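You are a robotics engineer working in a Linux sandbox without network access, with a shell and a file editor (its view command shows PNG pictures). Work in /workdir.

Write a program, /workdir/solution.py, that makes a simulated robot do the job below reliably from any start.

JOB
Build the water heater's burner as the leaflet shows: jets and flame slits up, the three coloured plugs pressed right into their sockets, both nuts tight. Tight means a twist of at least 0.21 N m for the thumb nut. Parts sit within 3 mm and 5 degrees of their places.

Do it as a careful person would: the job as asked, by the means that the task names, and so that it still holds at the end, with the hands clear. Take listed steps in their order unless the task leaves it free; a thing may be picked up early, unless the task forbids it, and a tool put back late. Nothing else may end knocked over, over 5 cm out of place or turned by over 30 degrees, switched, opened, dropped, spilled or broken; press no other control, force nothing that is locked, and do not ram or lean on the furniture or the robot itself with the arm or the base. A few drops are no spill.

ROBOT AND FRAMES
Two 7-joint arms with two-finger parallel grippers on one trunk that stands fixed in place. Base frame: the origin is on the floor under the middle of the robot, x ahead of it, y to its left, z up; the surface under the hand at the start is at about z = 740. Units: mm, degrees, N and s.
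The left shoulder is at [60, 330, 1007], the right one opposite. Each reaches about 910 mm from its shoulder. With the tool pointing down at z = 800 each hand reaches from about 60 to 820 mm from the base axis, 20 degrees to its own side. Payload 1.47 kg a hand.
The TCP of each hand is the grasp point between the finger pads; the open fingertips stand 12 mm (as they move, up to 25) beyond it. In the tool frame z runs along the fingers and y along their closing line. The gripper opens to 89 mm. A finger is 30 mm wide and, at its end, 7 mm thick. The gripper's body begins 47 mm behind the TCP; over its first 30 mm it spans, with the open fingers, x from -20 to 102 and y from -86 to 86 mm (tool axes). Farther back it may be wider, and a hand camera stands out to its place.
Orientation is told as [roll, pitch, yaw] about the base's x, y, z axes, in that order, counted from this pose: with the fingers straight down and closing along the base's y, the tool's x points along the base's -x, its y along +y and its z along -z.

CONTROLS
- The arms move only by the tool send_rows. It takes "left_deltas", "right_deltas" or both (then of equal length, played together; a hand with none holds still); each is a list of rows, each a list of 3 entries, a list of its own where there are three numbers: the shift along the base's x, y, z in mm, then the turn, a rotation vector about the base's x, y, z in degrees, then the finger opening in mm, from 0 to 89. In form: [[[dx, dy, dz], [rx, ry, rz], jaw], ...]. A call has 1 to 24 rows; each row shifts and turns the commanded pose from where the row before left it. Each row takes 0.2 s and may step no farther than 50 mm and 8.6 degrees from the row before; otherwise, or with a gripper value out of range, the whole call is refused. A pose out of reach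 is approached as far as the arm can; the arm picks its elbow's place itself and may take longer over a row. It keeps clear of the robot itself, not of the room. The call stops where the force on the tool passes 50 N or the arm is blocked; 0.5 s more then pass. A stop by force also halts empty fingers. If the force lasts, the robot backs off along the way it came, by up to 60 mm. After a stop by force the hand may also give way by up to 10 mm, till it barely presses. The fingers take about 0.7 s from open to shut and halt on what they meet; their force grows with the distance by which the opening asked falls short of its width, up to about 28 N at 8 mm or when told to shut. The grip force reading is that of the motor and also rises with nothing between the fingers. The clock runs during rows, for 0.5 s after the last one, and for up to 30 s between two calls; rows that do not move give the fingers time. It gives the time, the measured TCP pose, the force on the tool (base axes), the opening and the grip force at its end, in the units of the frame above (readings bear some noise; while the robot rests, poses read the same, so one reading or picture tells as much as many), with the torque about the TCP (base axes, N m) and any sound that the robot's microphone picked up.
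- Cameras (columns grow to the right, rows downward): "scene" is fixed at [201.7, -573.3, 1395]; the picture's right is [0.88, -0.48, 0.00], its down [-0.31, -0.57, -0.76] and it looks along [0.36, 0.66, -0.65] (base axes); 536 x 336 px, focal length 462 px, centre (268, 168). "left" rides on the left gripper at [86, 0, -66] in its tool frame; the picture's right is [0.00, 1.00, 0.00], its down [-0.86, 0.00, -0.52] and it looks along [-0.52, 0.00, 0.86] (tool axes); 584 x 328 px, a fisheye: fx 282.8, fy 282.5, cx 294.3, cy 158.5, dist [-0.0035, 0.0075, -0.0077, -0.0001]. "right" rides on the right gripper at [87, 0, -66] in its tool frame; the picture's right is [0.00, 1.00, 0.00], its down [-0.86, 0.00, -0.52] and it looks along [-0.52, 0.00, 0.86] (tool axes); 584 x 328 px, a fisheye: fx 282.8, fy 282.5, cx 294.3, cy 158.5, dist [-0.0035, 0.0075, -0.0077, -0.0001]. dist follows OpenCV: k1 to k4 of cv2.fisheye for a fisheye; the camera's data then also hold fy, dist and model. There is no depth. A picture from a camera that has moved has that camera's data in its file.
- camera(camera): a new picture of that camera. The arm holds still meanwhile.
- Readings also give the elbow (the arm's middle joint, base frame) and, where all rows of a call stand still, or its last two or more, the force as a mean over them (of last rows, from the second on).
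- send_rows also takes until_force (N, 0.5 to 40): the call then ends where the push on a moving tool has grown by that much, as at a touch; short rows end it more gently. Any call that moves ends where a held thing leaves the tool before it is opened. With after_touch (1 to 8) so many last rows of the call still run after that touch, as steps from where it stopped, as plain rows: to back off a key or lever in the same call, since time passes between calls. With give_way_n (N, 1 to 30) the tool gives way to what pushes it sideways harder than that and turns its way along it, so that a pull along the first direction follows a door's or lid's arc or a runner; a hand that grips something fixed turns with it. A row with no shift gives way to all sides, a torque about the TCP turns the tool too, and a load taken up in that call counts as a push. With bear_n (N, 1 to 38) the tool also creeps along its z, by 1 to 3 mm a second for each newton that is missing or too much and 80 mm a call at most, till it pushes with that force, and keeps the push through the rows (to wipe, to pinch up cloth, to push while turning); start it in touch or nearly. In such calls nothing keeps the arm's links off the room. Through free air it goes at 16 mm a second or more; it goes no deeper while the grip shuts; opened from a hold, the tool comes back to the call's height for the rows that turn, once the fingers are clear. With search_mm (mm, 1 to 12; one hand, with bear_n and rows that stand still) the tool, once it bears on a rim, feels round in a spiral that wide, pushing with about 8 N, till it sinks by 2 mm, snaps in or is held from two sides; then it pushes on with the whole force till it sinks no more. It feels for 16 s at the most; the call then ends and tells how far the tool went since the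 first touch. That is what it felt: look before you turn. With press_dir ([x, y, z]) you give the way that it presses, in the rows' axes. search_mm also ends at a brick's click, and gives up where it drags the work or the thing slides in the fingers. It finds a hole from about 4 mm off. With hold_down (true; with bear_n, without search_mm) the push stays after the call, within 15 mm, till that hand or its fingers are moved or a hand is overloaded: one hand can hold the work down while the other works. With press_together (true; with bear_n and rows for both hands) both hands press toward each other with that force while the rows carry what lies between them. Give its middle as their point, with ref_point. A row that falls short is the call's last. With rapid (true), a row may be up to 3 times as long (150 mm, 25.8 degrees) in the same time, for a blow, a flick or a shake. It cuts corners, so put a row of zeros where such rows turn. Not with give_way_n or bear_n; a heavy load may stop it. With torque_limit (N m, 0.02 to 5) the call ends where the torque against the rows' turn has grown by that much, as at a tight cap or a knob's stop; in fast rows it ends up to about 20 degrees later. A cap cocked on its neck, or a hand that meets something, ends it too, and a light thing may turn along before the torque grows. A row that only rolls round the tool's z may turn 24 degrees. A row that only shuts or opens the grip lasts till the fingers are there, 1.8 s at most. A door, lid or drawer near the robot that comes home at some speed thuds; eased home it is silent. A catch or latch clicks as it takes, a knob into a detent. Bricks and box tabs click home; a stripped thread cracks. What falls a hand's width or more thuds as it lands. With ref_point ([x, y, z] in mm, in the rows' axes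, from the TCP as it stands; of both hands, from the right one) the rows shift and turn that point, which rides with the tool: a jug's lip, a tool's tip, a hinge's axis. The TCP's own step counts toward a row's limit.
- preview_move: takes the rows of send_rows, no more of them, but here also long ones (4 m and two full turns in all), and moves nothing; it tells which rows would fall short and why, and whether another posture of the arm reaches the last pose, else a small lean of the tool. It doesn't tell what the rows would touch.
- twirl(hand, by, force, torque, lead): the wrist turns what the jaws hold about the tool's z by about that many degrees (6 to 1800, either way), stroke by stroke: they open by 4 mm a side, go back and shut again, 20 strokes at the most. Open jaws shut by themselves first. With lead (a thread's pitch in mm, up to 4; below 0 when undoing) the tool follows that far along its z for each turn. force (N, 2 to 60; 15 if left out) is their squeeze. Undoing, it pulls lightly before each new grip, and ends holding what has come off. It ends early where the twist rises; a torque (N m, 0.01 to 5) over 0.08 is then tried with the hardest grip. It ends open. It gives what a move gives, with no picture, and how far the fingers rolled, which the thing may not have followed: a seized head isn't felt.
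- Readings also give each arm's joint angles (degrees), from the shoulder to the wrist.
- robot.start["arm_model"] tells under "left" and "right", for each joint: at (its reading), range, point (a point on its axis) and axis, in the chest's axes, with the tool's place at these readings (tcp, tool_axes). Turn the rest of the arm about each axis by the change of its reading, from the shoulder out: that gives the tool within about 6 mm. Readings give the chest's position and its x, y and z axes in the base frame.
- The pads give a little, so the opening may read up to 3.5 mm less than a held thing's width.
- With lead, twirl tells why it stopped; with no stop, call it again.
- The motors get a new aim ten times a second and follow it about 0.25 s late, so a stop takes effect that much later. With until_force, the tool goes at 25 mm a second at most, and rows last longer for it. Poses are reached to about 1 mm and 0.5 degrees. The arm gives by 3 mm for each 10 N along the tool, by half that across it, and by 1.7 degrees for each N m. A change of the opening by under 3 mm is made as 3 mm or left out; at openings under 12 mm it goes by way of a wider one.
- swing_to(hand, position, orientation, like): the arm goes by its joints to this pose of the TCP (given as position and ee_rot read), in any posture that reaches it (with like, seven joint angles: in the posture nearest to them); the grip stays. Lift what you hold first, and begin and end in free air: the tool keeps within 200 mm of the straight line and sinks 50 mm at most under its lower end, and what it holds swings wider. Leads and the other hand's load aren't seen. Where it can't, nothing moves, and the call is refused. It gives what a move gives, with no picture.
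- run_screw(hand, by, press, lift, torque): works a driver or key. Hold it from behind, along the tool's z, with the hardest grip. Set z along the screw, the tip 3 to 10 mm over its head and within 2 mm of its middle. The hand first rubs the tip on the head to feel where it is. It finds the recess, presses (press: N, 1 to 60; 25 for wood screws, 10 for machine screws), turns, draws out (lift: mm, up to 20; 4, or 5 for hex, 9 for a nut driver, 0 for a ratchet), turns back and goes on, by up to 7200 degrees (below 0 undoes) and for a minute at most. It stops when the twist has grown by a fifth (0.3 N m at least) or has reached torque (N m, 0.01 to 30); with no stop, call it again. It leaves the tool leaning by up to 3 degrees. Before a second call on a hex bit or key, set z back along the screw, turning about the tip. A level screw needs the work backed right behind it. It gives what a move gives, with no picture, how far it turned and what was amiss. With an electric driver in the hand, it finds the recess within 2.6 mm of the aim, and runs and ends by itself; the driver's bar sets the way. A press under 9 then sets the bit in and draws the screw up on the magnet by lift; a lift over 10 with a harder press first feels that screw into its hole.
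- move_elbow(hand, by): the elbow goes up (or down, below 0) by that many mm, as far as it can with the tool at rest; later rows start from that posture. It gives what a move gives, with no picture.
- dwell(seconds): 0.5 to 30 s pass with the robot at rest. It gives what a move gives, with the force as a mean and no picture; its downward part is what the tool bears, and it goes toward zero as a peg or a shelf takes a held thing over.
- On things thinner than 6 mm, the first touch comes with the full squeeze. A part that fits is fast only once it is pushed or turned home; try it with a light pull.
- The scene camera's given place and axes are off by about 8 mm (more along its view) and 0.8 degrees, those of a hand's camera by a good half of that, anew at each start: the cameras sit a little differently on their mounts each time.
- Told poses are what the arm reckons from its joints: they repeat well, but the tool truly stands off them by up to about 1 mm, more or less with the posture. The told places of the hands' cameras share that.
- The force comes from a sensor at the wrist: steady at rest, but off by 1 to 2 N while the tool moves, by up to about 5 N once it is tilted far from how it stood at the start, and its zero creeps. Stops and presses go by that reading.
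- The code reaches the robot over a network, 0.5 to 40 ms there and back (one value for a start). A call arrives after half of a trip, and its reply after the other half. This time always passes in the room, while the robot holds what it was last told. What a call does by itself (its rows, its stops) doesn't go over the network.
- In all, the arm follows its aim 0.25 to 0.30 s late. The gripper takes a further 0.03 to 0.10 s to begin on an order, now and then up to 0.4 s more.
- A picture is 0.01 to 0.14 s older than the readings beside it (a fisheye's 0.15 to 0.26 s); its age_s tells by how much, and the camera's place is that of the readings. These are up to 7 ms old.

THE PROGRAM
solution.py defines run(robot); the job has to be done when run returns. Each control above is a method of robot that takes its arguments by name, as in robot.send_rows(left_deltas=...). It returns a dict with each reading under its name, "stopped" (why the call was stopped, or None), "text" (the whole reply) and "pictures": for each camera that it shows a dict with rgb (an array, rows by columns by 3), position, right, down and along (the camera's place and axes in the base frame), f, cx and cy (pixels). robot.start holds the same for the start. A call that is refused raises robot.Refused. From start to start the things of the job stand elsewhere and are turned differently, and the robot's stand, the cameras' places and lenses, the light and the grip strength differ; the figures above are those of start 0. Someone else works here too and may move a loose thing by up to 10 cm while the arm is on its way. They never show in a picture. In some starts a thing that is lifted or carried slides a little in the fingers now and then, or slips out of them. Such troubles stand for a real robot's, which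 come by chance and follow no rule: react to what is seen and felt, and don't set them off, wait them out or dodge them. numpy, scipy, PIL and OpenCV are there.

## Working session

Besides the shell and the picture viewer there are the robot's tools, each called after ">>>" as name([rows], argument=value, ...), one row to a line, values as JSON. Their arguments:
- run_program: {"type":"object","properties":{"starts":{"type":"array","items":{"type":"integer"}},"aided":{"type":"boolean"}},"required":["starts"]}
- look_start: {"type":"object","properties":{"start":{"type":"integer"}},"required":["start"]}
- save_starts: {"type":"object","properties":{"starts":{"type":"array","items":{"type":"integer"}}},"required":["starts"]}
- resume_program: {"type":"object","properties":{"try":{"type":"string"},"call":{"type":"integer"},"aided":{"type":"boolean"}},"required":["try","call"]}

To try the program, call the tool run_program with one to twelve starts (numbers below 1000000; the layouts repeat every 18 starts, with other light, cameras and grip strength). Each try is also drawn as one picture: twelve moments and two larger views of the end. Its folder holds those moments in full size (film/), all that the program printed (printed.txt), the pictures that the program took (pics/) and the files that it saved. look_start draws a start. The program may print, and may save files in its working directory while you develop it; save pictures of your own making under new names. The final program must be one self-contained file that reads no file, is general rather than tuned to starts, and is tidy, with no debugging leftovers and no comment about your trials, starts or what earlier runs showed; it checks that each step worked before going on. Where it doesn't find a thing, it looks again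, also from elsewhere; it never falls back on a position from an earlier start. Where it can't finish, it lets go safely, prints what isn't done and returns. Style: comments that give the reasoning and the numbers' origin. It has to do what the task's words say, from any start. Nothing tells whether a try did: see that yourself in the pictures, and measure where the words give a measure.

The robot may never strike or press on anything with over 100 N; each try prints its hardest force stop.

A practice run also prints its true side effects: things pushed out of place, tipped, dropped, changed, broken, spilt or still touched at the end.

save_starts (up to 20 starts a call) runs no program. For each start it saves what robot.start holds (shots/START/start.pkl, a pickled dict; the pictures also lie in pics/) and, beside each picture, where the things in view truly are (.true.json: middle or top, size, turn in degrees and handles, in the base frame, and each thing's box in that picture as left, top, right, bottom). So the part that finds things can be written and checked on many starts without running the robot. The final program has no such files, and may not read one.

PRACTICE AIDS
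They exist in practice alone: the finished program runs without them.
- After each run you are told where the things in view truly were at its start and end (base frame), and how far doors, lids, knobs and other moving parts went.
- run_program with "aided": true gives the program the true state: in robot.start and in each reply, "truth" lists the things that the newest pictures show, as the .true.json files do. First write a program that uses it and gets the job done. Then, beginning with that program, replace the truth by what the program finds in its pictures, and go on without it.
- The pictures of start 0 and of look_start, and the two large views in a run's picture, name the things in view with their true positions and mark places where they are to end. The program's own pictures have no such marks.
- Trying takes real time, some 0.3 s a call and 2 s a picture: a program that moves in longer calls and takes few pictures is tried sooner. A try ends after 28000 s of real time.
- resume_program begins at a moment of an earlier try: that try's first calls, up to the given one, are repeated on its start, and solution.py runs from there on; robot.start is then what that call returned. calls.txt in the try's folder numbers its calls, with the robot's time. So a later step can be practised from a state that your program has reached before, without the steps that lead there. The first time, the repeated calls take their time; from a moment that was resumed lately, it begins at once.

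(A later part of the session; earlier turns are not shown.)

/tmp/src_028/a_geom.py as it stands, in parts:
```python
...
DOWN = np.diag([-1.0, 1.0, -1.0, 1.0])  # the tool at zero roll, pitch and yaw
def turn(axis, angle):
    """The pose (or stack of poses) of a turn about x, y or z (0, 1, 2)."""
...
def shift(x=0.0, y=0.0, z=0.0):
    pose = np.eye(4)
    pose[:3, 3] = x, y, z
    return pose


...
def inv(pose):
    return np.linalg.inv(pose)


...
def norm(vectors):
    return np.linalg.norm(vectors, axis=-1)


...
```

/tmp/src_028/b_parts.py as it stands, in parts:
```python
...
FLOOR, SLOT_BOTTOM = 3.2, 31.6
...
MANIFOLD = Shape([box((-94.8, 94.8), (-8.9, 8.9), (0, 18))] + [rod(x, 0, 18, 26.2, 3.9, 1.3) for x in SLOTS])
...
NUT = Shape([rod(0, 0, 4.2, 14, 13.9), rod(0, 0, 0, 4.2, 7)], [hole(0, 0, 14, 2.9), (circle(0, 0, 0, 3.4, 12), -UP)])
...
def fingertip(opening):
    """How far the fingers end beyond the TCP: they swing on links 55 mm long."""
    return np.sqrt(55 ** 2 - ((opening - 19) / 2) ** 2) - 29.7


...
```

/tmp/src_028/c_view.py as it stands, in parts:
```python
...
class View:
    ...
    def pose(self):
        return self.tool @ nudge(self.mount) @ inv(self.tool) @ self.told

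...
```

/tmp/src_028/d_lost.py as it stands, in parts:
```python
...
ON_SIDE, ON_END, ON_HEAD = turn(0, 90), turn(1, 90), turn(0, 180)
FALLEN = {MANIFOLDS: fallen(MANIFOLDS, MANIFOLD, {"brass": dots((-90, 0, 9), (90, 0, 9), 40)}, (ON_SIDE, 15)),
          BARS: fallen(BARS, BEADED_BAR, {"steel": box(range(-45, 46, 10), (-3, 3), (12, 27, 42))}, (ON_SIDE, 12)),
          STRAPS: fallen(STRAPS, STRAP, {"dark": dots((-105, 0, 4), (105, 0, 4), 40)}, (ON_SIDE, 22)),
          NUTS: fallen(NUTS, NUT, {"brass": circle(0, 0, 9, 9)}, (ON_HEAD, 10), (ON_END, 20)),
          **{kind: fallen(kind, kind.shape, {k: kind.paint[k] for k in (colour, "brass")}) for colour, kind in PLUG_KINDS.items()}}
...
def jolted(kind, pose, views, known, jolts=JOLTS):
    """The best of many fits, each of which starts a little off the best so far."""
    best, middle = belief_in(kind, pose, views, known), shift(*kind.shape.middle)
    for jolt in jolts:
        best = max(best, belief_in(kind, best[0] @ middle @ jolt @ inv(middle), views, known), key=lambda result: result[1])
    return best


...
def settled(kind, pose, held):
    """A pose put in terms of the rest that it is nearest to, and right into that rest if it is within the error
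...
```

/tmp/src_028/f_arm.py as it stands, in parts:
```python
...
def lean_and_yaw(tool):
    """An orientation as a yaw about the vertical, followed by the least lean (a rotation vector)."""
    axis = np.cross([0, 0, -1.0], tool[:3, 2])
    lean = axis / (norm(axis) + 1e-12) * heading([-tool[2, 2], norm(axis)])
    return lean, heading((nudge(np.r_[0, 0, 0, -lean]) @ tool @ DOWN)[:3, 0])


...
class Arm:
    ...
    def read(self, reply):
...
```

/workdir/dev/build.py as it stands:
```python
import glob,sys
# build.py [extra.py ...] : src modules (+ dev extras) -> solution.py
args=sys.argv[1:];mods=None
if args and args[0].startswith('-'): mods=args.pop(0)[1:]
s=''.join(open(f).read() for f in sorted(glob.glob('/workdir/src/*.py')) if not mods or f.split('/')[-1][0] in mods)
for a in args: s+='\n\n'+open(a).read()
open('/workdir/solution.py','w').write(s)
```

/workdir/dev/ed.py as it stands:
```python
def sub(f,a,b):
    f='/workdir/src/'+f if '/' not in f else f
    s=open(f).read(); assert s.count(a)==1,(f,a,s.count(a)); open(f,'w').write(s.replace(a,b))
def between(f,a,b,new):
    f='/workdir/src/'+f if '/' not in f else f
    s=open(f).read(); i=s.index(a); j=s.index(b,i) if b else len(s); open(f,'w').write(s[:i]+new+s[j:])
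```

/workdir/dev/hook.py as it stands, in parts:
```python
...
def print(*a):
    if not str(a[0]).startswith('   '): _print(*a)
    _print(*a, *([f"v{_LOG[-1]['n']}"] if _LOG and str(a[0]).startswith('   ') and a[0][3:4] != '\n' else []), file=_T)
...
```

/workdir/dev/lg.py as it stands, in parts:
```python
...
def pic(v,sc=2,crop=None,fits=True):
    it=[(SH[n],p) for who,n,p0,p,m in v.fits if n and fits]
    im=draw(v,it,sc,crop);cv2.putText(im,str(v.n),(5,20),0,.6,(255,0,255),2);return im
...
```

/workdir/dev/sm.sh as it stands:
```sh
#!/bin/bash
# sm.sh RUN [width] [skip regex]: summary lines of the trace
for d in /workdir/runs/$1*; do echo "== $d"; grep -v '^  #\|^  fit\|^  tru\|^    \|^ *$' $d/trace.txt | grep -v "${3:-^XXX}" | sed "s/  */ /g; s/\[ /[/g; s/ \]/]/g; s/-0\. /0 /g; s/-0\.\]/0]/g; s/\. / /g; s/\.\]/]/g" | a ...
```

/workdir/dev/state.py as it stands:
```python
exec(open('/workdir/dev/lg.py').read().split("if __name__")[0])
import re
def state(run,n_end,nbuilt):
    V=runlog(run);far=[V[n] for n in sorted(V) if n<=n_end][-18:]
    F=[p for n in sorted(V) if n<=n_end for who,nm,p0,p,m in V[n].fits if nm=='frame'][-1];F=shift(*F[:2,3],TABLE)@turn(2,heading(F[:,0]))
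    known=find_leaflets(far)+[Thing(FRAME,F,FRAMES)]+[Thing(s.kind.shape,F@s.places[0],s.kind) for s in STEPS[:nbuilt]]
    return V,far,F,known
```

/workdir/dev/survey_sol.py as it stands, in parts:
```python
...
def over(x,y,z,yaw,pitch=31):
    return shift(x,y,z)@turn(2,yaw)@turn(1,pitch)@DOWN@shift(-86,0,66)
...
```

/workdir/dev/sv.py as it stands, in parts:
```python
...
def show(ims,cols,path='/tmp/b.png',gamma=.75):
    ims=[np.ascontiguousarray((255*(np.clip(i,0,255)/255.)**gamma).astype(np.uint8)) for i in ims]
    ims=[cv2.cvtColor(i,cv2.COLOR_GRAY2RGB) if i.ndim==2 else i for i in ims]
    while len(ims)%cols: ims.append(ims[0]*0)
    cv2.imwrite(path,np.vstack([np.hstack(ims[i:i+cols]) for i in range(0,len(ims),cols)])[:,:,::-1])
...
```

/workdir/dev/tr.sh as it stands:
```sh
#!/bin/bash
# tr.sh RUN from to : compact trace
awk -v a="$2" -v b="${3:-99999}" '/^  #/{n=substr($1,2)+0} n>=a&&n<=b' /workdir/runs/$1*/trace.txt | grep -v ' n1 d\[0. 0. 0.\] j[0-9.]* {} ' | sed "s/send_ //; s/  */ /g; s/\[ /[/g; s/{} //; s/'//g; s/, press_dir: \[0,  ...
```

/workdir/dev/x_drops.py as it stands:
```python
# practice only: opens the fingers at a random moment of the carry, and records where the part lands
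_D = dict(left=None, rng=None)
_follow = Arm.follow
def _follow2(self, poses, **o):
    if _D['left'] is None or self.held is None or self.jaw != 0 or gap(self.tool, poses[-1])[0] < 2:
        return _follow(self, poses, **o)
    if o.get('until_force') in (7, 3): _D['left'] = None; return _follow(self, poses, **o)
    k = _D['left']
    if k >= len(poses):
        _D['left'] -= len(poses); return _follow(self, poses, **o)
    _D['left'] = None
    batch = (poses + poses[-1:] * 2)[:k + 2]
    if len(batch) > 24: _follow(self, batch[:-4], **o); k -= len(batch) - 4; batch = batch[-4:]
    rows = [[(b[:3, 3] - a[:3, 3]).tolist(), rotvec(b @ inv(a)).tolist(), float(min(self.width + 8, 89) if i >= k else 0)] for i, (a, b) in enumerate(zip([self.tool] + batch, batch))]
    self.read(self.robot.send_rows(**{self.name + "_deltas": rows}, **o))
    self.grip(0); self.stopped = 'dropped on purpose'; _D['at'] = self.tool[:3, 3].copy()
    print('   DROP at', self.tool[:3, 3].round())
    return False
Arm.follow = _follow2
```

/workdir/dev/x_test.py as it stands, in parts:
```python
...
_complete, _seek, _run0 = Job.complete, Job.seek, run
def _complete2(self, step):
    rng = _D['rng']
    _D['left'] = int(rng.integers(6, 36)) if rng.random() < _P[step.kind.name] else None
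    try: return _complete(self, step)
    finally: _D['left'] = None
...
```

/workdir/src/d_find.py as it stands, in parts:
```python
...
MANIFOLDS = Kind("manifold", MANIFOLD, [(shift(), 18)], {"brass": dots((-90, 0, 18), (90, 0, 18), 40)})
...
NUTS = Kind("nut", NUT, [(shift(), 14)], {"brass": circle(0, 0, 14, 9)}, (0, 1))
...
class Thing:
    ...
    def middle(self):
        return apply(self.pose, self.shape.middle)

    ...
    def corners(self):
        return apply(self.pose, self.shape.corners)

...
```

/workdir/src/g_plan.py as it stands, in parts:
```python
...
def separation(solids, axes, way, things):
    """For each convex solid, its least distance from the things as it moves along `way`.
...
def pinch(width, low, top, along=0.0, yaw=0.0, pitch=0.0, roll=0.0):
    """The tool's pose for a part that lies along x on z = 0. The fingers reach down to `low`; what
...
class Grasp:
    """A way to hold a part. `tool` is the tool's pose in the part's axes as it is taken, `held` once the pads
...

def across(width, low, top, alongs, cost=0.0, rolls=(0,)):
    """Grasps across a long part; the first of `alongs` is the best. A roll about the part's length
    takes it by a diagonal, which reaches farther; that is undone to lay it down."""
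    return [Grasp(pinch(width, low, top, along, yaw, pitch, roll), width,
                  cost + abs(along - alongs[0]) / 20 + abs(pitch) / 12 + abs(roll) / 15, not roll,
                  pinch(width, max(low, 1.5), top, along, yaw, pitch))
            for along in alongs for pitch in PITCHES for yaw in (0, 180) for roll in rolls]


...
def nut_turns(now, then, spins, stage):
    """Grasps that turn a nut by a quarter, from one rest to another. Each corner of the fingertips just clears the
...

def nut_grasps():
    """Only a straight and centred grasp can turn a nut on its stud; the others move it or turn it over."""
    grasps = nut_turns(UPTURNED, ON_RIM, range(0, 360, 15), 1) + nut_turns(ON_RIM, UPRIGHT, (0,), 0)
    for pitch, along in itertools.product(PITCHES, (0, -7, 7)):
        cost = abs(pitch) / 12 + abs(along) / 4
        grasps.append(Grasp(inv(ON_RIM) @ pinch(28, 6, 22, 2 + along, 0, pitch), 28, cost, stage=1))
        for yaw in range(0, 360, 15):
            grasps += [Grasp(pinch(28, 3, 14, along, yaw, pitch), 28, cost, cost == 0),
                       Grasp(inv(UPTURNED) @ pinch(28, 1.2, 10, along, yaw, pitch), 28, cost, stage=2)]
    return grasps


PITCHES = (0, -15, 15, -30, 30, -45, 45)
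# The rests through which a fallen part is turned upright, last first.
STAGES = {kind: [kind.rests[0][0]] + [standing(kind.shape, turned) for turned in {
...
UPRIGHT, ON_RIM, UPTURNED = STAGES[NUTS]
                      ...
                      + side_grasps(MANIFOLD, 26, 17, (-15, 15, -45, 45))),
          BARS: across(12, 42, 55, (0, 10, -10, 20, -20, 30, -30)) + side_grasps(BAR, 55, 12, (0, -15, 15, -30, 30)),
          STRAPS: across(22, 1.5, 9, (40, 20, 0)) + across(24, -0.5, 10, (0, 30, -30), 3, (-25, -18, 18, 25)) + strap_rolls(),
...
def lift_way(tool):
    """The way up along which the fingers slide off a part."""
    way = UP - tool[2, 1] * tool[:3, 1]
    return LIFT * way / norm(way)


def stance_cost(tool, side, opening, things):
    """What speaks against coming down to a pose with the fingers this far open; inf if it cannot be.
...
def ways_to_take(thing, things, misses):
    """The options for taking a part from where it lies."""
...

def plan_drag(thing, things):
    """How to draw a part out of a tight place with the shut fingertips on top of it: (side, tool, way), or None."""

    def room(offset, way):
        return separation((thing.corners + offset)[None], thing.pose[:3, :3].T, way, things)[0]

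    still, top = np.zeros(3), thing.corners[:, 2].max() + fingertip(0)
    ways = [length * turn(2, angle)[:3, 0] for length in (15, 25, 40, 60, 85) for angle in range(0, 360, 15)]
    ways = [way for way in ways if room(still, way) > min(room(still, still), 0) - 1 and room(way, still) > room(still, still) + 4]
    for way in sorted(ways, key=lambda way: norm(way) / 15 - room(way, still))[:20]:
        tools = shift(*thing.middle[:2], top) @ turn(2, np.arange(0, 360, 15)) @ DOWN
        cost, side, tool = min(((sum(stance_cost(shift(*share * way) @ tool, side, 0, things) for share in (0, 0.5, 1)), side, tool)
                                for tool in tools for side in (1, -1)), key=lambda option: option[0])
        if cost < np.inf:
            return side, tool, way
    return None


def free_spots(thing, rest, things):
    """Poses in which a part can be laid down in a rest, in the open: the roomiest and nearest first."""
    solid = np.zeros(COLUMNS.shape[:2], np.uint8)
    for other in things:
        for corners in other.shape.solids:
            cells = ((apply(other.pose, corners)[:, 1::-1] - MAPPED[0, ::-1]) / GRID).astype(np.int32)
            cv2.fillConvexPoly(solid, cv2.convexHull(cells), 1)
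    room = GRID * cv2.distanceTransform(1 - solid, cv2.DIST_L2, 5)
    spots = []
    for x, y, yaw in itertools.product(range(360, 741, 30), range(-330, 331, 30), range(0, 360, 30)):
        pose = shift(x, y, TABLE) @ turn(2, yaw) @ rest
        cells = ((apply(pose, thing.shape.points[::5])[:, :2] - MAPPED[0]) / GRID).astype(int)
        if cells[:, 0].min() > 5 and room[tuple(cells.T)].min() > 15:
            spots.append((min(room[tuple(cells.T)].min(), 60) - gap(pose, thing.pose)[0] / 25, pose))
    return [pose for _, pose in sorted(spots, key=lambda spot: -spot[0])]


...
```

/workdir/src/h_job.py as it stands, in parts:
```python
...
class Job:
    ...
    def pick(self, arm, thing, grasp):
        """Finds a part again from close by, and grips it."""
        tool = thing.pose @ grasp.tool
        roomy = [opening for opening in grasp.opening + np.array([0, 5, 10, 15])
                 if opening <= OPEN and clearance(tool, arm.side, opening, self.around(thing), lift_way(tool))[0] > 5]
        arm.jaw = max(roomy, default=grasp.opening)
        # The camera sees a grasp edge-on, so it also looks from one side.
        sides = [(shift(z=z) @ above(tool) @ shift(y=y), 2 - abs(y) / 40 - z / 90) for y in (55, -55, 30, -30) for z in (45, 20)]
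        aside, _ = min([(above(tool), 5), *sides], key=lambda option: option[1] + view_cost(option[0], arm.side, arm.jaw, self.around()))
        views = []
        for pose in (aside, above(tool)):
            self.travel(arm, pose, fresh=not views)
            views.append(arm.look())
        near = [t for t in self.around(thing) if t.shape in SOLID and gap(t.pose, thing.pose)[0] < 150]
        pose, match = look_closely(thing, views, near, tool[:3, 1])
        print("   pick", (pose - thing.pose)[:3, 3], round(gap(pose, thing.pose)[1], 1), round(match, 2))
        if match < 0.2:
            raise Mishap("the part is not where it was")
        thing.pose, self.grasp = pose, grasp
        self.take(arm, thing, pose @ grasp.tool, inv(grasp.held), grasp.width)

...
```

>>> resume_program(try="028_start7", call=497, aided=true)

```text
start 7: the program ran to its end; ended at 1933 s after 478 calls; force stops 0; side effects: none; picture: runs/029_start7/film.png
truly, at the start (base frame, mm): burner frame middle [525.0, 51.0, 794.0], turned -85.0 degrees; jet manifold middle [657.0, 77.0, 753.0], turned -78.0 degrees; burner bar middle [521.0, 296.0, 775.0], turned -117.0 degrees; burner bar middle [506.0, 265.0, 775.0], turned -117.0 degrees; burner bar middle [490.0, 235.0, 775.0], turned -117.0 degrees; burner bar middle [480.0, -154.0, 775.0], turned -91.0 degrees; burner bar middle [479.0, -188.0, 775.0], turned -91.0 degrees; burner bar middle [479.0, -222.0, 775.0], turned -91.0 degrees; clamp strap middle [734.0, 54.0, 756.0], turned -89.0 degrees; thumb nut middle [730.0, 253.0, 747.0], turned 88.0 degrees; thumb nut middle [605.0, 255.0, 747.0], turned 87.0 degrees; pilot nozzle middle [731.0, -123.0, 747.0], turned -53.0 degrees; spark plug middle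 [748.0, -215.0, 747.0], turned -38.0 degrees; flame probe middle [625.0, -244.0, 747.0], turned 4.0 degrees; filter housing middle [503.0, -300.0, 793.0], turned 90.0 degrees; slotted block middle [479.0, -188.0, 751.0], turned -91.0 degrees
truly, at the end (base frame, mm): burner frame middle [525.0, 52.0, 794.0], turned -85.0 degrees; jet manifold middle [543.0, 54.0, 757.0], turned 95.0 degrees; burner bar middle [549.0, -21.0, 799.0], turned -85.0 degrees; burner bar middle [547.0, 9.0, 799.0], turned -85.0 degrees; burner bar middle [544.0, 39.0, 799.0], turned -85.0 degrees; burner bar middle [536.0, 128.0, 799.0], turned -85.0 degrees; burner bar middle [538.0, 98.0, 799.0], turned -85.0 degrees; burner bar middle [542.0, 68.0, 799.0], turned -85.0 degrees; clamp strap middle [543.0, 54.0, 832.0], turned 95.0 degrees; thumb nut middle [533.0, 166.0, 843.0], turned 111.0 degrees; thumb nut middle [553.0, -59.0, 843.0], turned -27.0 degrees; pilot nozzle middle [464.0, 46.0, 807.0], turned -94.0 degrees; spark plug middle [460.0, 86.0, 807.0], turned 120.0 degrees; flame probe middle [468.0, 7.0, 807.0], turned 137.0 degrees; pepper pot middle [338.0, 415.0, 769.0], turned 90.0 degrees; cruet handle middle [543.0, 575.0, 826.0], turned 90.0 degrees
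bar 6: resumed
bar 6: there is no way to take the part
bar 6: there is no way to take the part
The burner is built.
real s 940
```

>>> resume_program(try="028_start8", call=799, aided=true)

```text
start 8: the program ran to its end; ended at 1930 s after 295 calls; force stops 0; side effects: none; picture: runs/030_start8/film.png
truly, at the start (base frame, mm): burner frame middle [469.0, -94.0, 794.0], turned -173.0 degrees; jet manifold middle [644.0, -32.0, 753.0], turned -87.0 degrees; burner bar middle [465.0, 229.0, 775.0], turned -84.0 degrees; burner bar middle [469.0, 196.0, 775.0], turned -84.0 degrees; burner bar middle [472.0, 162.0, 775.0], turned -84.0 degrees; burner bar middle [547.0, -259.0, 775.0], turned -92.0 degrees; burner bar middle [546.0, -293.0, 775.0], turned -92.0 degrees; burner bar middle [545.0, -327.0, 775.0], turned -92.0 degrees; clamp strap middle [734.0, -39.0, 756.0], turned -94.0 degrees; thumb nut middle [674.0, 182.0, 747.0], turned -30.0 degrees; thumb nut middle [589.0, 109.0, 747.0], turned 90.0 degrees; pilot nozzle middle [464.0, -232.0, 747.0], turned -79.0 degrees; spark plug middle [676.0, -187.0, 747.0], turned -73.0 degrees; flame probe middle [721.0, -264.0, 747.0], turned 149.0 degrees; slotted block middle [469.0, 196.0, 751.0], turned -84.0 degrees; vinegar bottle middle [448.0, 310.0, 793.0], turned -90.0 degrees
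truly, at the end (base frame, mm): burner frame middle [469.0, -93.0, 794.0], turned -173.0 degrees; jet manifold middle [471.0, -111.0, 757.0], turned 7.0 degrees; burner bar middle [486.0, -109.0, 799.0], turned -173.0 degrees; burner bar middle [516.0, -106.0, 799.0], turned -173.0 degrees; burner bar middle [546.0, -102.0, 799.0], turned -173.0 degrees; burner bar middle [457.0, -113.0, 799.0], turned 7.0 degrees; burner bar middle [427.0, -117.0, 799.0], turned 7.0 degrees; burner bar middle [397.0, -121.0, 799.0], turned -172.0 degrees; clamp strap middle [471.0, -112.0, 832.0], turned 7.0 degrees; thumb nut middle [584.0, -96.0, 843.0], turned -139.0 degrees; thumb nut middle [546.0, -71.0, 757.0], turned 17.0 degrees; pilot nozzle middle [462.0, -33.0, 807.0], turned 54.0 degrees; spark plug middle [501.0, -27.0, 807.0], turned 118.0 degrees; flame probe middle [422.0, -38.0, 807.0], turned 89.0 degrees; cruet handle middle [543.0, 475.0, 826.0], turned 90.0 degrees; cruet stand middle [398.0, 475.0, 756.0], turned -90.0 degrees
thumb nut 2: resumed
thumb nut 2: the part is not to be seen
thumb nut 2: the part is not to be seen
TypeError('_complete2() takes 2 positional arguments but 3 were given') ['run:1863', 'build:1857', '_complete2:1901', 'complete:1849', 'make_room:1816']
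real s 344
```

```bash
cd /workdir && sed -i 's/def _complete2(self, step):/def _complete2(self, step, *a):/; s/try: return _complete(self, step)/try: return _complete(self, step, *a)/' dev/x_test.py && python3 dev/build.py dev/x_drops.py dev/x_test.py /tmp/x_resume.py dev/hook.py && dev/sm.sh 029 1000 "survey\|stock" | tail -6 | head -3;  dev/sm.sh 030 1000 "survey\|stock"
```

```text
clamp strap | plan L 22 0 True 0 v371 | pick [-0.2 -0.3 0] 0.1 0.53 v377 | held [0.2 0.3 -0.7] 0.74 v383 | held [0.7 0.4 -0.2] 0.6 v388 | held [0.8 0.5 0.1] 0.56 v392 | touch 0.1 v392 | confirm [0 0.8 0.3] [-0.4 0.1 -0.2] 0.64 v408
thumb nut 1 | plan L 28 0 True 0 v408 | pick [-1.6 0.7 0] 0.4 0.63 v414 | held [-0.1 0.3 0.5] 0.59 v420 | held [0 0.3 0.2] 0.59 v424 | held [-0.1 0.2 0.4] 0.55 v428 | touch 6.5 v428 | turned 2201.0 True v428
thumb nut 2 | plan L 28 0 True 0 v428 | pick [-0.3 -0.4 0] 0.6 0.52 v449 | held [0.3 0 1.1] 0.69 v455 | held [0.2 0.3 1.5] 0.43 v459 | held [0 0.3 1.2] 0.61 v463 | touch 7.4 v463 | turned 2201.0 True v463
== /workdir/runs/030_start8

thumb nut 2
thumb nut 2: resumed | seek [406.6 -114.1 782.7] [411.2 -118.5 784.2] 70 0.05 v131 | seek [434.9 -93 813.8] [435.2 -93.7 814.5] 81 0.02 v146 | seek [407.1 -92.8 822.1] [409.3 -97 820.8] 77 0.02 v161 | seek [553.4 -73.3 783.4] [555.4 -72.9 782.6] 99 0.07 v176 | TRUE [584.0, -96.0, 843.0] 0 [836.0, 850.0] off 54.3 up [0.0, 0.0, 1.0] in frame [-114 -7 157] v176
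thumb nut 2: the part is not to be seen | seek [472.8 -111.9 773.2] [473.1 -114.1 775] 80 0.09 v247 | seek [440.9 -116.5 773.5] [441.4 -118.2 777.1] 89 0.11 v262 | seek [385.2 -122.6 773.6] [384.4 -123.3 775.1] 89 0.13 v277 | seek [439.5 -100.3 800] [442.3 -103.7 778.3] 101 0.06 v292 | TRUE [584.0, -96.0, 843.0] 0 [836.0, 850.0] off 54.3 up [0.0, 0.0, 1.0] in frame [-114 -7 157] v292
thumb nut 2: the part is not to be seen
TypeError('_complete2() takes 2 positional arguments but 3 were given') ['run:1863', 'build:1857', '_complete2:1901', 'complete:1849', 'make_room:1816']
real s 344
```

>>> resume_program(try="028_start8", call=799, aided=true)

```text
start 8: the program ran to its end; ended at 4496 s after 1598 calls; force stops 0; side effects: none; picture: runs/031_start8/film.png
truly, at the start (base frame, mm): burner frame middle [469.0, -94.0, 794.0], turned -173.0 degrees; jet manifold middle [644.0, -32.0, 753.0], turned -87.0 degrees; burner bar middle [465.0, 229.0, 775.0], turned -84.0 degrees; burner bar middle [469.0, 196.0, 775.0], turned -84.0 degrees; burner bar middle [472.0, 162.0, 775.0], turned -84.0 degrees; burner bar middle [547.0, -259.0, 775.0], turned -92.0 degrees; burner bar middle [546.0, -293.0, 775.0], turned -92.0 degrees; burner bar middle [545.0, -327.0, 775.0], turned -92.0 degrees; clamp strap middle [734.0, -39.0, 756.0], turned -94.0 degrees; thumb nut middle [674.0, 182.0, 747.0], turned -30.0 degrees; thumb nut middle [589.0, 109.0, 747.0], turned 90.0 degrees; pilot nozzle middle [464.0, -232.0, 747.0], turned -79.0 degrees; spark plug middle [676.0, -187.0, 747.0], turned -73.0 degrees; flame probe middle [721.0, -264.0, 747.0], turned 149.0 degrees; slotted block middle [469.0, 196.0, 751.0], turned -84.0 degrees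; vinegar bottle middle [448.0, 310.0, 793.0], turned -90.0 degrees
truly, at the end (base frame, mm): burner frame middle [470.0, -95.0, 794.0], turned -173.0 degrees; jet manifold middle [687.0, 120.0, 753.0], turned -149.0 degrees; burner bar middle [661.0, -89.0, 767.0], turned 180.0 degrees; burner bar middle [390.0, -330.0, 767.0], turned -60.0 degrees; burner bar middle [541.0, -210.0, 767.0], turned 90.0 degrees; burner bar middle [720.0, -240.0, 767.0], turned -180.0 degrees; burner bar middle [361.0, 90.0, 767.0], turned 0.0 degrees; burner bar middle [390.0, -271.0, 767.0], turned 120.0 degrees; clamp strap middle [601.0, 121.0, 744.0], turned -150.0 degrees; thumb nut middle [630.0, 30.0, 747.0], turned 23.0 degrees; thumb nut middle [547.0, -73.0, 757.0], turned 17.0 degrees; pilot nozzle middle [463.0, -34.0, 807.0], turned 54.0 degrees; spark plug middle [503.0, -29.0, 807.0], turned 118.0 degrees; flame probe middle [423.0, -39.0, 807.0], turned 88.0 degrees; cruet handle middle [543.0, 475.0, 826.0], turned 90.0 degrees; cruet stand middle [398.0, 475.0, 756.0], turned -90.0 degrees
thumb nut 2: resumed
thumb nut 2: the part is not to be seen
thumb nut 2: the part is not to be seen
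bar 5: the fingers met something on their way down
bar 5: the fingers met something on their way down
bar 5: the fingers met something on their way down
bar 3: the fingers met something on their way down
thumb nut 2: there is no way to take the part
thumb nut 2: there is no way to take the part
thumb nut 2: there is no way to take the part
thumb nut 2: there is no way to take the part
thumb nut 2: there is no way to take the part
Stopped: there is no way to take the part.
Not done: jet manifold, bar 1, bar 2, bar 3, bar 4, bar 5, bar 6, clamp strap, thumb nut 1, thumb nut 2
real s 2247
```

```bash
cd /workdir; dev/sm.sh 031 1200 "survey\|stock\|held" | cut -c1-700; grep -n "twirl" -A1 runs/031_start8/trace.txt | cut -c1-420 | head -12
```

```text
== /workdir/runs/031_start8

thumb nut 2
thumb nut 2: resumed | seek [523.5 -258 764.4] [523.6 -258.1 764.2] 100 0.09 v131 | seek [571.8 -261.3 753.6] [571.9 -261.4 751.4] 88 0.08 v146 | seek [430.9 -81.4 840.3] [419.6 -87.2 841.3] 79 0.03 v161 | seek [540.7 -248.7 772.7] [538.1 -247.1 775.5] 101 0.08 v176 | TRUE [584.0, -96.0, 843.0] 0 [836.0, 850.0] off 54.3 up [0.0, 0.0, 1.0] in frame [-114 -7 157] v176
thumb nut 2: the part is not to be seen | seek [442.6 -111.4 771.7] [443.5 -115.4 771.9] 86 0.11 v247 | seek [523.9 -258 760.3] [526.3 -258.4 756.1] 89 0.1 v262 | seek [439.4 -99 802.1] [440 -96.9 801.4] 93 0.02 v277 | seek [522.4 -290.1 754.6] [522.5 -290.5 752.2] 89 0.09 v292 | TRUE [584.0, -96.0, 843.0] 0 [836.0, 850.0] off 54.3 up [0.0, 0.0, 1.0] in frame [-113 -7 157] v292
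thumb nut 2: the part is not to be seen | out nut R 28 0 0 v292 | pick [0.7 0.4 0] 0.7 0.51 v301 | out strap L 22 0 15 v319 | pick [0 -2 0] 0.4 0.56 v334 | out bar R 12 0 0 v345 | pick [0.7 0.2 0] 0.1 0.51 v359 | out bar L 12 0 0 v369 | pick [0.2 -1.3 0] 0.8 0.46 v382
bar 5: the fingers met something on their way down | seek [427.9 -117.6 803.4] [427.9 -117.6 798.8] 0 0.29 v453 | seek [435.9 -121.1 822.1] [436.8 -120.3 821.5] 2 0.2 v468 | seek [471.3 -105.5 845.4] [471.5 -107.4 845.3] 1 0.18 v483 | seek [438.9 -109.9 824.9] [438.8 -115.4 822.9] 38 0.18 v498 | TRUE [428.0, -118.0, 799.0] 0 [772.0, 827.0] off 0.5 up [-0.0, -0.01, 1.0] in frame [44 0 59] v498 | out bar R 12 0 0 v498 | pick [-0.2 0.3 0] 0.0 0.53 v507
bar 5: the fingers met something on their way down | seek [427.7 -117.9 805.8] [427.9 -117.3 798.7] 1 0.29 v578 | seek [428 -112.2 820.3] [428 -118.2 818] 7 0.22 v593 | seek [501.9 -99.5 821.8] [502.2 -101.7 820.7] 10 0.14 v608 | seek [470.6 -101.7 844.1] [470.4 -100.4 844.3] 1 0.17 v623 | TRUE [428.0, -118.0, 799.0] 0 [772.0, 827.0] off 0.8 up [-0.0, -0.01, 1.0] in frame [45 0 59] v623 | out bar R 12 0 1 v623 | pick [-0.5 0 0] 0.2 0.5 v632
bar 5: the fingers met something on their way down | seek [426.7 -117.8 815.6] [428 -118.1 814.2] 3 0.25 v703 | seek [427.2 -117.4 799.7] [427.6 -117.4 798.8] 0 0.3 v718 | seek [430.9 -120.1 786.1] [431.5 -117.9 786.8] 4 0.1 v733 | seek [473.3 -122.2 845.7] [473.6 -120.6 844.4] 1 0.15 v748 | TRUE [428.0, -118.0, 799.0] 0 [772.0, 827.0] off 0.7 up [-0.0, 0.0, 1.0] in frame [45 0 59] v748 | out bar L 12 0 0 v748 | pick [-0.2 -0.9 0] 0.1 0.61 v759 | out bar R 12 0 0 v769 | pick [-0.2 0.3 0] 0.2 0.55 v782 | out bar R 12 0 0 v793 | pick [-0.2 0.9 0] 0.4 0.48 v805
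bar 3: the fingers met something on their way down | seek [485.9 -109.3 805] [487 -109.9 799.1] 1 0.29 v877 | seek [485.7 -112.7 820.2] [486.8 -113.9 821.6] 3 0.2 v892 | seek [484.4 -100.9 820] [487.3 -98.9 822.1] 24 0.2 v907 | seek [502.8 -100.1 821.2] [503.6 -101.6 821.8] 3 0.16 v922 | TRUE [487.0, -110.0, 799.0] 0 [772.0, 827.0] off 0.1 up [-0.01, -0.0, 1.0] in frame [-15 0 59] v922 | out bar R 12 0 1 v922 | pick [-0.2 0 0] 0.0 0.57 v931 | out bar R 12 0 0 v941 | pick [-0.2 0.1 0] 0.1 0.57 v953 | out bar R 12 0 0 v964 | pick [-0.3 0.2 0] 0.2 0.55 v977 | seek [546.3 -72.2 758.2] [546.5 -72.7 757.5] 90 0.38 v1061 | seek [527.9 -98.9 775.8] [535.3 -96.2 780.5] 93 0.18 v1076 | seek [546.9 -72
thumb nut 2: there is no way to take the part | out manifold L 18 0 15 v1106 | pick [-4.5 -1.8 0] 0.6 0.48 v1116 | seek [546.4 -72.4 758.5] [546.8 -72.4 757.2] 93 0.42 v1202 | seek [548.1 -74.6 748.7] [547.8 -73.3 757.5] 50 0.22 v1217 | seek [635.4 86.1 773.9] [635.8 85.2 774.3] 91 0.23 v1233 | seek [690.3 118.1 773.4] [688.1 119.6 768.6] 88 0.17 v1248 | TRUE [547.0, -73.0, 757.0] 90 [739.0, 775.0] off 0.7 up [-1.0, -0.04, -0.04] in frame [-79 -31 17] v1248
thumb nut 2: there is no way to take the part | drag None v1248 | seek [546 -72.8 757.9] [547 -72.6 757.3] 91 0.4 v1318 | seek [548.8 -72.7 772.3] [546.6 -72.4 757.5] 92 0.32 v1333 | seek [624.5 79 780.9] [624.2 79.5 779.5] 93 0.21 v1349 | seek [638.8 92.5 773.5] [637 89.5 773.8] 83 0.21 v1364 | TRUE [547.0, -73.0, 757.0] 90 [739.0, 775.0] off 0.5 up [-1.0, 0.01, -0.02] in frame [-79 -31 17] v1364
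thumb nut 2: there is no way to take the part | drag None v1364 | seek [546.2 -72.3 757] [546.5 -72 757.4] 92 0.37 v1434 | seek [621.7 77.4 772.7] [617.5 75.1 772.3] 92 0.22 v1450 | seek [628.9 29.6 770.3] [627.7 27.2 764.9] 72 0.14 v1465 | seek [636 86.3 770] [635.2 88.1 773.8] 80 0.2 v1480 | TRUE [547.0, -73.0, 757.0] 90 [739.0, 775.0] off 1.2 up [-1.0, -0.04, -0.04] in frame [-78 -31 17] v1480
thumb nut 2: there is no way to take the part | drag None v1480 | seek [546.5 -71.3 757.5] [547.1 -72.2 757.1] 93 0.43 v1550 | seek [547.2 -71.4 776.1] [547.2 -72.7 756.9] 92 0.34 v1565 | seek [623.9 74.7 772.7] [619.7 71.9 773.3] 102 0.17 v1581 | seek [661.6 101.4 771.5] [662.5 101.6 771.8] 89 0.27 v1596 | TRUE [547.0, -73.0, 757.0] 90 [739.0, 775.0] off 0.8 up [-1.0, -0.02, -0.05] in frame [-79 -31 17] v1596
thumb nut 2: there is no way to take the part
Stopped: there is no way to take the part.
Not done: jet manifold, bar 1, bar 2, bar 3, bar 4, bar 5, bar 6, clamp strap, thumb nut 1, thumb nut 2
real s 2247

246:  #305 r twirl n0 d j {'hand': 'right', 'by': -1800, 'force': 60, 'torque': 1.0, 'lead': -1.0} -> p[584.  -97.5 865.9] F[ 0.3 -0.5  0.1] T[0.1, 0.03, 0.02] w41.2  q[ -18   37   52   97  -33   62 -173]
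247-      fingers rolled: -930.0 | strokes: 6
248:  #306 r twirl n0 d j {'hand': 'right', 'by': -1800, 'force': 60, 'torque': 1.0, 'lead': -1.0} -> p[584.9 -97.1 868.1] F[-0.1 -0.3  0.3] T[0.07, -0.02, 0.01] w39.1  q[ -12   32   44   99  -26   58 -167]
249-      fingers rolled: -710.0 | strokes: 5
250:  #307 r twirl n0 d j {'hand': 'right', 'by': -1800, 'force': 60, 'torque': 1.0, 'lead': -1.0} -> p[584.6 -98.3 874.8] F[-0.2 -0.3 -0.9] T[0.06, -0.03, 0.01] w26.0 it has come off its thread and is still held q[ -11   31   42   99  -23   58 -169]
251-      fingers rolled: -720.0 | strokes: 5 | stopped: it has come off its thread and is still held
```

```bash
cd /workdir && dev/tr.sh 031 381 388 200 | grep -v "fit\|tru"; dev/tr.sh 031 505 510 200 | grep -v "fit\|tru";  dev/tr.sh 031 757 762 200 | grep -v "fit\|tru"; dev/tr.sh 031 803 808 200 | grep -v "fit\|tru"
```

```text
 pick [0.2 -1.3 0. ] 0.8 0.46 v382
 #383 l n1 d[-0.4 -1.4 -20.3] j20.0 -> p[426.4 -118.3 868.2] F[1.3 -1.1 0. ] T[0.17, 0.2, -0.01] w20.5 
 #384 l n10 d[0.5 -0.1 -29.4] j20.0 {until_force: 5} -> p[427.4 -119.2 844.5] F[0.8 -1. 0.3] T[0.19, 0.15, -0.02] w20.5 the force on the tool changed by as much as was asked; the commanded pose n
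bar 5: the fingers met something on their way down
 #385 l n19 d[-147.4 639.2 255.5] j20.0 -> p[281.2 519.8 1098.8] F[1.4 -1.1 0.1] T[0.19, 0.23, -0.01] w20.5 q[-38 -35 -1 127 0 88 0]
 #386 l n11 d[29.1 -69.8 -49.7] j89.0 -> p[308.8 450.6 1049.6] F[0.8 -1.1 -0.2] T[0.14, 0.11, 0.07] w88.7 
 #505 r n2 d[54.9 6.3 -45.5] j20.0 -> p[426.9 -117.4 888.8] F[0. 0.3 0.6] T[-0.02, -0.02, 0.0] w19.5 
 pick [-0.2 0.3 0. ] 0.0 0.53 v507
 #508 r n1 d[0.2 0.5 -20.1] j20.0 -> p[426.9 -117.2 868.3] F[-0.2 0.1 -0.2] T[0.03, -0.05, 0.01] w19.5 
 #509 r n10 d[0.5 -0. -29.6] j20.0 {until_force: 5} -> p[428.1 -117.4 844.3] F[0.3 0.2 0.7] T[-0.03, -0.01, -0.01] w19.5 the force on the tool changed by as much as was asked; the commanded pose n
bar 5: the fingers met something on their way down
 #510 r n14 d[-148.1 -402.6 255.7] j20.0 -> p[279.1 -520.5 1098.9] F[-0.2 0.3 0.1] T[-0.01, -0.05, 0.0] w19.5 
 #757 l n2 d[-55.7 -4.8 -43.8] j20.0 -> p[429.3 -116.8 889.5] F[1.8 -0.8 0.8] T[0.14, 0.24, -0.02] w19.5 
 pick [-0.2 -0.9 0. ] 0.1 0.61 v759
 #760 l n1 d[-0.1 -1.1 -20.3] j20.0 -> p[428.6 -118.1 869.2] F[1. -1.1 1. ] T[0.16, 0.13, -0.01] w19.5 
 #761 l n11 d[-1.1 -0.1 -30.5] j20.0 {until_force: 5} -> p[426.9 -117.9 837.4] F[1.3 -1.4 0.6] T[0.19, 0.2, -0.02] w19.5 
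 #762 l n3 d[0. 0. 0.] j0.0 -> p[426.9 -118.4 838.2] F[0.8 0.5 0.9] T[0.27, 0.14, 0.0] w12.1 
 #803 r n2 d[-54.6 -6.3 -44.6] j20.0 -> p[487. -111.1 888.4] F[-0.7 0.5 0. ] T[-0.04, -0.13, 0.02] w20.1 
 pick [-0.2 0.9 0. ] 0.4 0.48 v805
 #806 r n1 d[-0.2 1.5 -19.6] j20.0 -> p[487.2 -109. 869.4] F[-0.1 0.4 -0.1] T[-0.03, -0.05, 0.02] w20.1 
 #807 r n11 d[-0.5 -0.6 -30.6] j20.0 {until_force: 5} -> p[487.3 -109.5 844.2] F[-0.6 0.5 0.3] T[-0.04, -0.09, 0.02] w20.1 the force on the tool changed by as much as was asked; the commanded pose n
bar 3: the fingers met something on their way down
 #808 r n14 d[-207.3 -410.5 255.8] j20.0 -> p[281. -519.8 1099.8] F[-0.2 0.9 -0.6] T[-0.1, -0.06, 0.02] w20.1 
```

```bash
cd /workdir && export OPENBLAS_NUM_THREADS=1 && cat > /tmp/e.py <<'E'
exec(open('dev/ed.py').read())
G='g_plan.py'
sub(G,'def across(width, low, top, alongs, cost=0.0, rolls=(0,)):','def across(width, low, top, alongs, cost=0.0, rolls=(0,), slack=8.0):')
sub(G,'pinch(width, max(low, 1.5), top, along, yaw, pitch))','pinch(width, max(low, 1.5), top, along, yaw, pitch), slack=slack)')
sub(G,'(0, 10, -10, 20, -20, 30, -30)) +','(0, 10, -10, 20, -20, 30, -30), slack=5) +')
between(G,'def nut_grasps():','PITCHES = (','''def nut_grasps():
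    """Only a straight and centred grasp can turn a nut on its stud; the others move it or turn it over."""
    grasps = nut_turns(UPTURNED, ON_RIM, range(0, 360, 15), 1) + nut_turns(ON_RIM, UPRIGHT, (0,), 0)
    for pitch, along, yaw in itertools.product(PITCHES, (0, -7, 7), range(0, 360, 15)):
        cost = abs(pitch) / 12 + abs(along) / 4
        grasps += [Grasp(pinch(28, 3, 14, along, yaw, pitch), 28, cost, cost == 0),
                   Grasp(inv(UPTURNED) @ pinch(28, 1.2, 10, along, yaw, pitch), 28, cost, stage=2)]
    for pitch, along, yaw, spin in itertools.product(PITCHES, (0, -6, 6, -11, 11), (0, 180), (0, -15, 15, -30, 30)):
        tool = inv(ON_RIM) @ shift(2) @ pinch(28, 9, 22, along, yaw, pitch)
        grasps.append(Grasp(turn(2, spin) @ tool, 28, abs(pitch) / 12 + abs(along) / 4 + abs(spin) / 15, held=tool, stage=1))
    return grasps


''')
between(G,'def plan_drag(','def free_spots(','''def plan_drag(thing, things):
    """How to draw a part out of a tight place with the shut fingertips on top of it: (side, tool, way), or None."""

    def room(offset, way):
        return separation((thing.corners + offset)[None], thing.pose[:3, :3].T, way, things)[0]

    still, top = np.zeros(3), shift(*thing.middle[:2], thing.corners[:, 2].max())
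    tools = [(lean / 10, top @ turn(2, yaw) @ turn(axis, sign * lean) @ DOWN @ shift(z=-fingertip(0)))
             for yaw in range(0, 360, 30) for axis, sign, lean in [(0, 0, 0), *itertools.product((0, 1), (-1, 1), (20,))]]
    ways = [length * turn(2, angle)[:3, 0] for length in (15, 25, 40, 60, 85) for angle in range(0, 360, 15)]
    ways = [way for way in ways if room(still, way) > min(room(still, still), 0) - 1]
    for way in sorted(ways, key=lambda way: norm(way) / 40 - room(way, still))[:20]:
        cost, side, tool = min(((cost + sum(stance_cost(shift(*at) @ tool, side, 0, things) for at in (still, way)), side, tool)
                                for cost, tool in tools for side in (1, -1)), key=lambda option: option[0])
        if cost < np.inf:
            return side, tool, way
    return None


''')
H='h_job.py'
sub(H,'np.array([0, 5, 10, 15])','np.array([0, 3, 9, 15])');sub(H,'lift_way(tool))[0] > 5]','lift_way(tool))[0] > 4]')
E
python3 /tmp/e.py; cat > /tmp/t.py <<'E'
exec(open('/workdir/dev/state.py').read())
V,far,F,known=state('031_start8',1300,0)
cl=[V[n] for n in sorted(V) if 1305<=n<=1318];print([v.n for v in cl],[v.n for v in far])
best=max((jolted(FALLEN[NUTS],shift(547,-72.6,757.3)@turn(2,a)@ON_END@shift(z=-7),cl,known) for a in (17,107,197,287)),key=lambda r:r[1])
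p=settled(FALLEN[NUTS],best[0],best[0]);print(best[1],inv(F)@p)
th=Thing(NUT,p,NUTS)
for extra in ([],[Thing(MANIFOLD,F@shift(z=FLOOR),MANIFOLDS)]):
    t0=time.time();o=ways_to_take(th,known+extra,[]);print(len(o),[(round(c,1),s,g.stage,round(norm(lean_and_yaw(p@g.tool)[0]))) for c,s,g,_ in o[:5]],time.time()-t0)
    t0=time.time();d=plan_drag(th,known+extra);print(d and (d[0],inv(F)[:3,:3]@d[2]),time.time()-t0)
for v in cl: v.fits=[('x','nut',p,p,1)]
show([pic(v,2,(150,20,440,250)) for v in cl[:4]],2,gamma=.8)
E
python3 /tmp/t.py
```

```text
Traceback (most recent call last):
  File "/tmp/t.py", line 2, in <module>
    V,far,F,known=state('031_start8',1300,0)
                  ~~~~~^^^^^^^^^^^^^^^^^^^^^
  File "<string>", line 5, in state
IndexError: list index out of range
```

View /tmp/b.png

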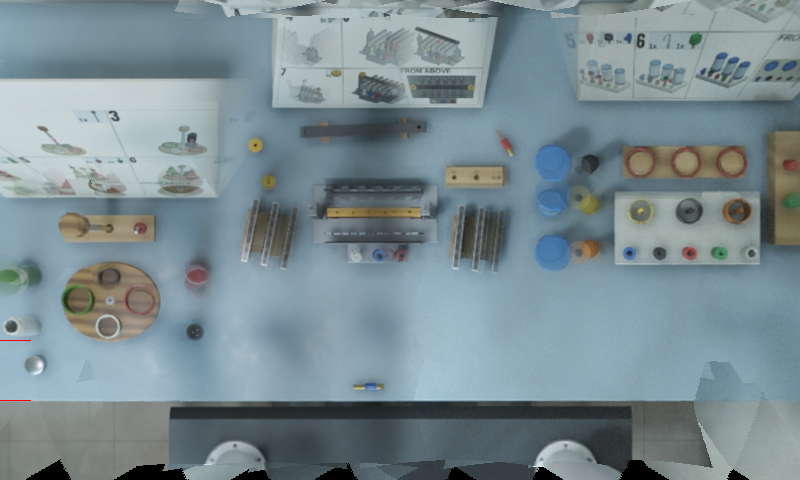

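```bash
cd /workdir; ls; wc -l src/*; cat dev/build.py; cat /tmp/t.py
```

```text
dev
pics
runs
shots
solution.py
src
start0
trace.txt
   147 src/a_geom.py
    75 src/b_parts.py
   182 src/c_view.py
   190 src/d_find.py
   108 src/d_lost.py
    78 src/e_map.py
   164 src/f_arm.py
   326 src/g_plan.py
   602 src/h_job.py
  1872 total
import glob,sys
# build.py [extra.py ...] : src modules (+ dev extras) -> solution.py
args=sys.argv[1:];mods=None
if args and args[0].startswith('-'): mods=args.pop(0)[1:]
s=''.join(open(f).read() for f in sorted(glob.glob('/workdir/src/*.py')) if not mods or f.split('/')[-1][0] in mods)
for a in args: s+='\n\n'+open(a).read()
open('/workdir/solution.py','w').write(s)
exec(open('/workdir/dev/state.py').read())
V,far,F,known=state('031_start8',1300,0)
cl=[V[n] for n in sorted(V) if 1305<=n<=1318];print([v.n for v in cl],[v.n for v in far])
best=max((jolted(FALLEN[NUTS],shift(547,-72.6,757.3)@turn(2,a)@ON_END@shift(z=-7),cl,known) for a in (17,107,197,287)),key=lambda r:r[1])
p=settled(FALLEN[NUTS],best[0],best[0]);print(best[1],inv(F)@p)
th=Thing(NUT,p,NUTS)
for extra in ([],[Thing(MANIFOLD,F@shift(z=FLOOR),MANIFOLDS)]):
    t0=time.time();o=ways_to_take(th,known+extra,[]);print(len(o),[(round(c,1),s,g.stage,round(norm(lean_and_yaw(p@g.tool)[0]))) for c,s,g,_ in o[:5]],time.time()-t0)
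    t0=time.time();d=plan_drag(th,known+extra);print(d and (d[0],inv(F)[:3,:3]@d[2]),time.time()-t0)
for v in cl: v.fits=[('x','nut',p,p,1)]
show([pic(v,2,(150,20,440,250)) for v in cl[:4]],2,gamma=.8)
```

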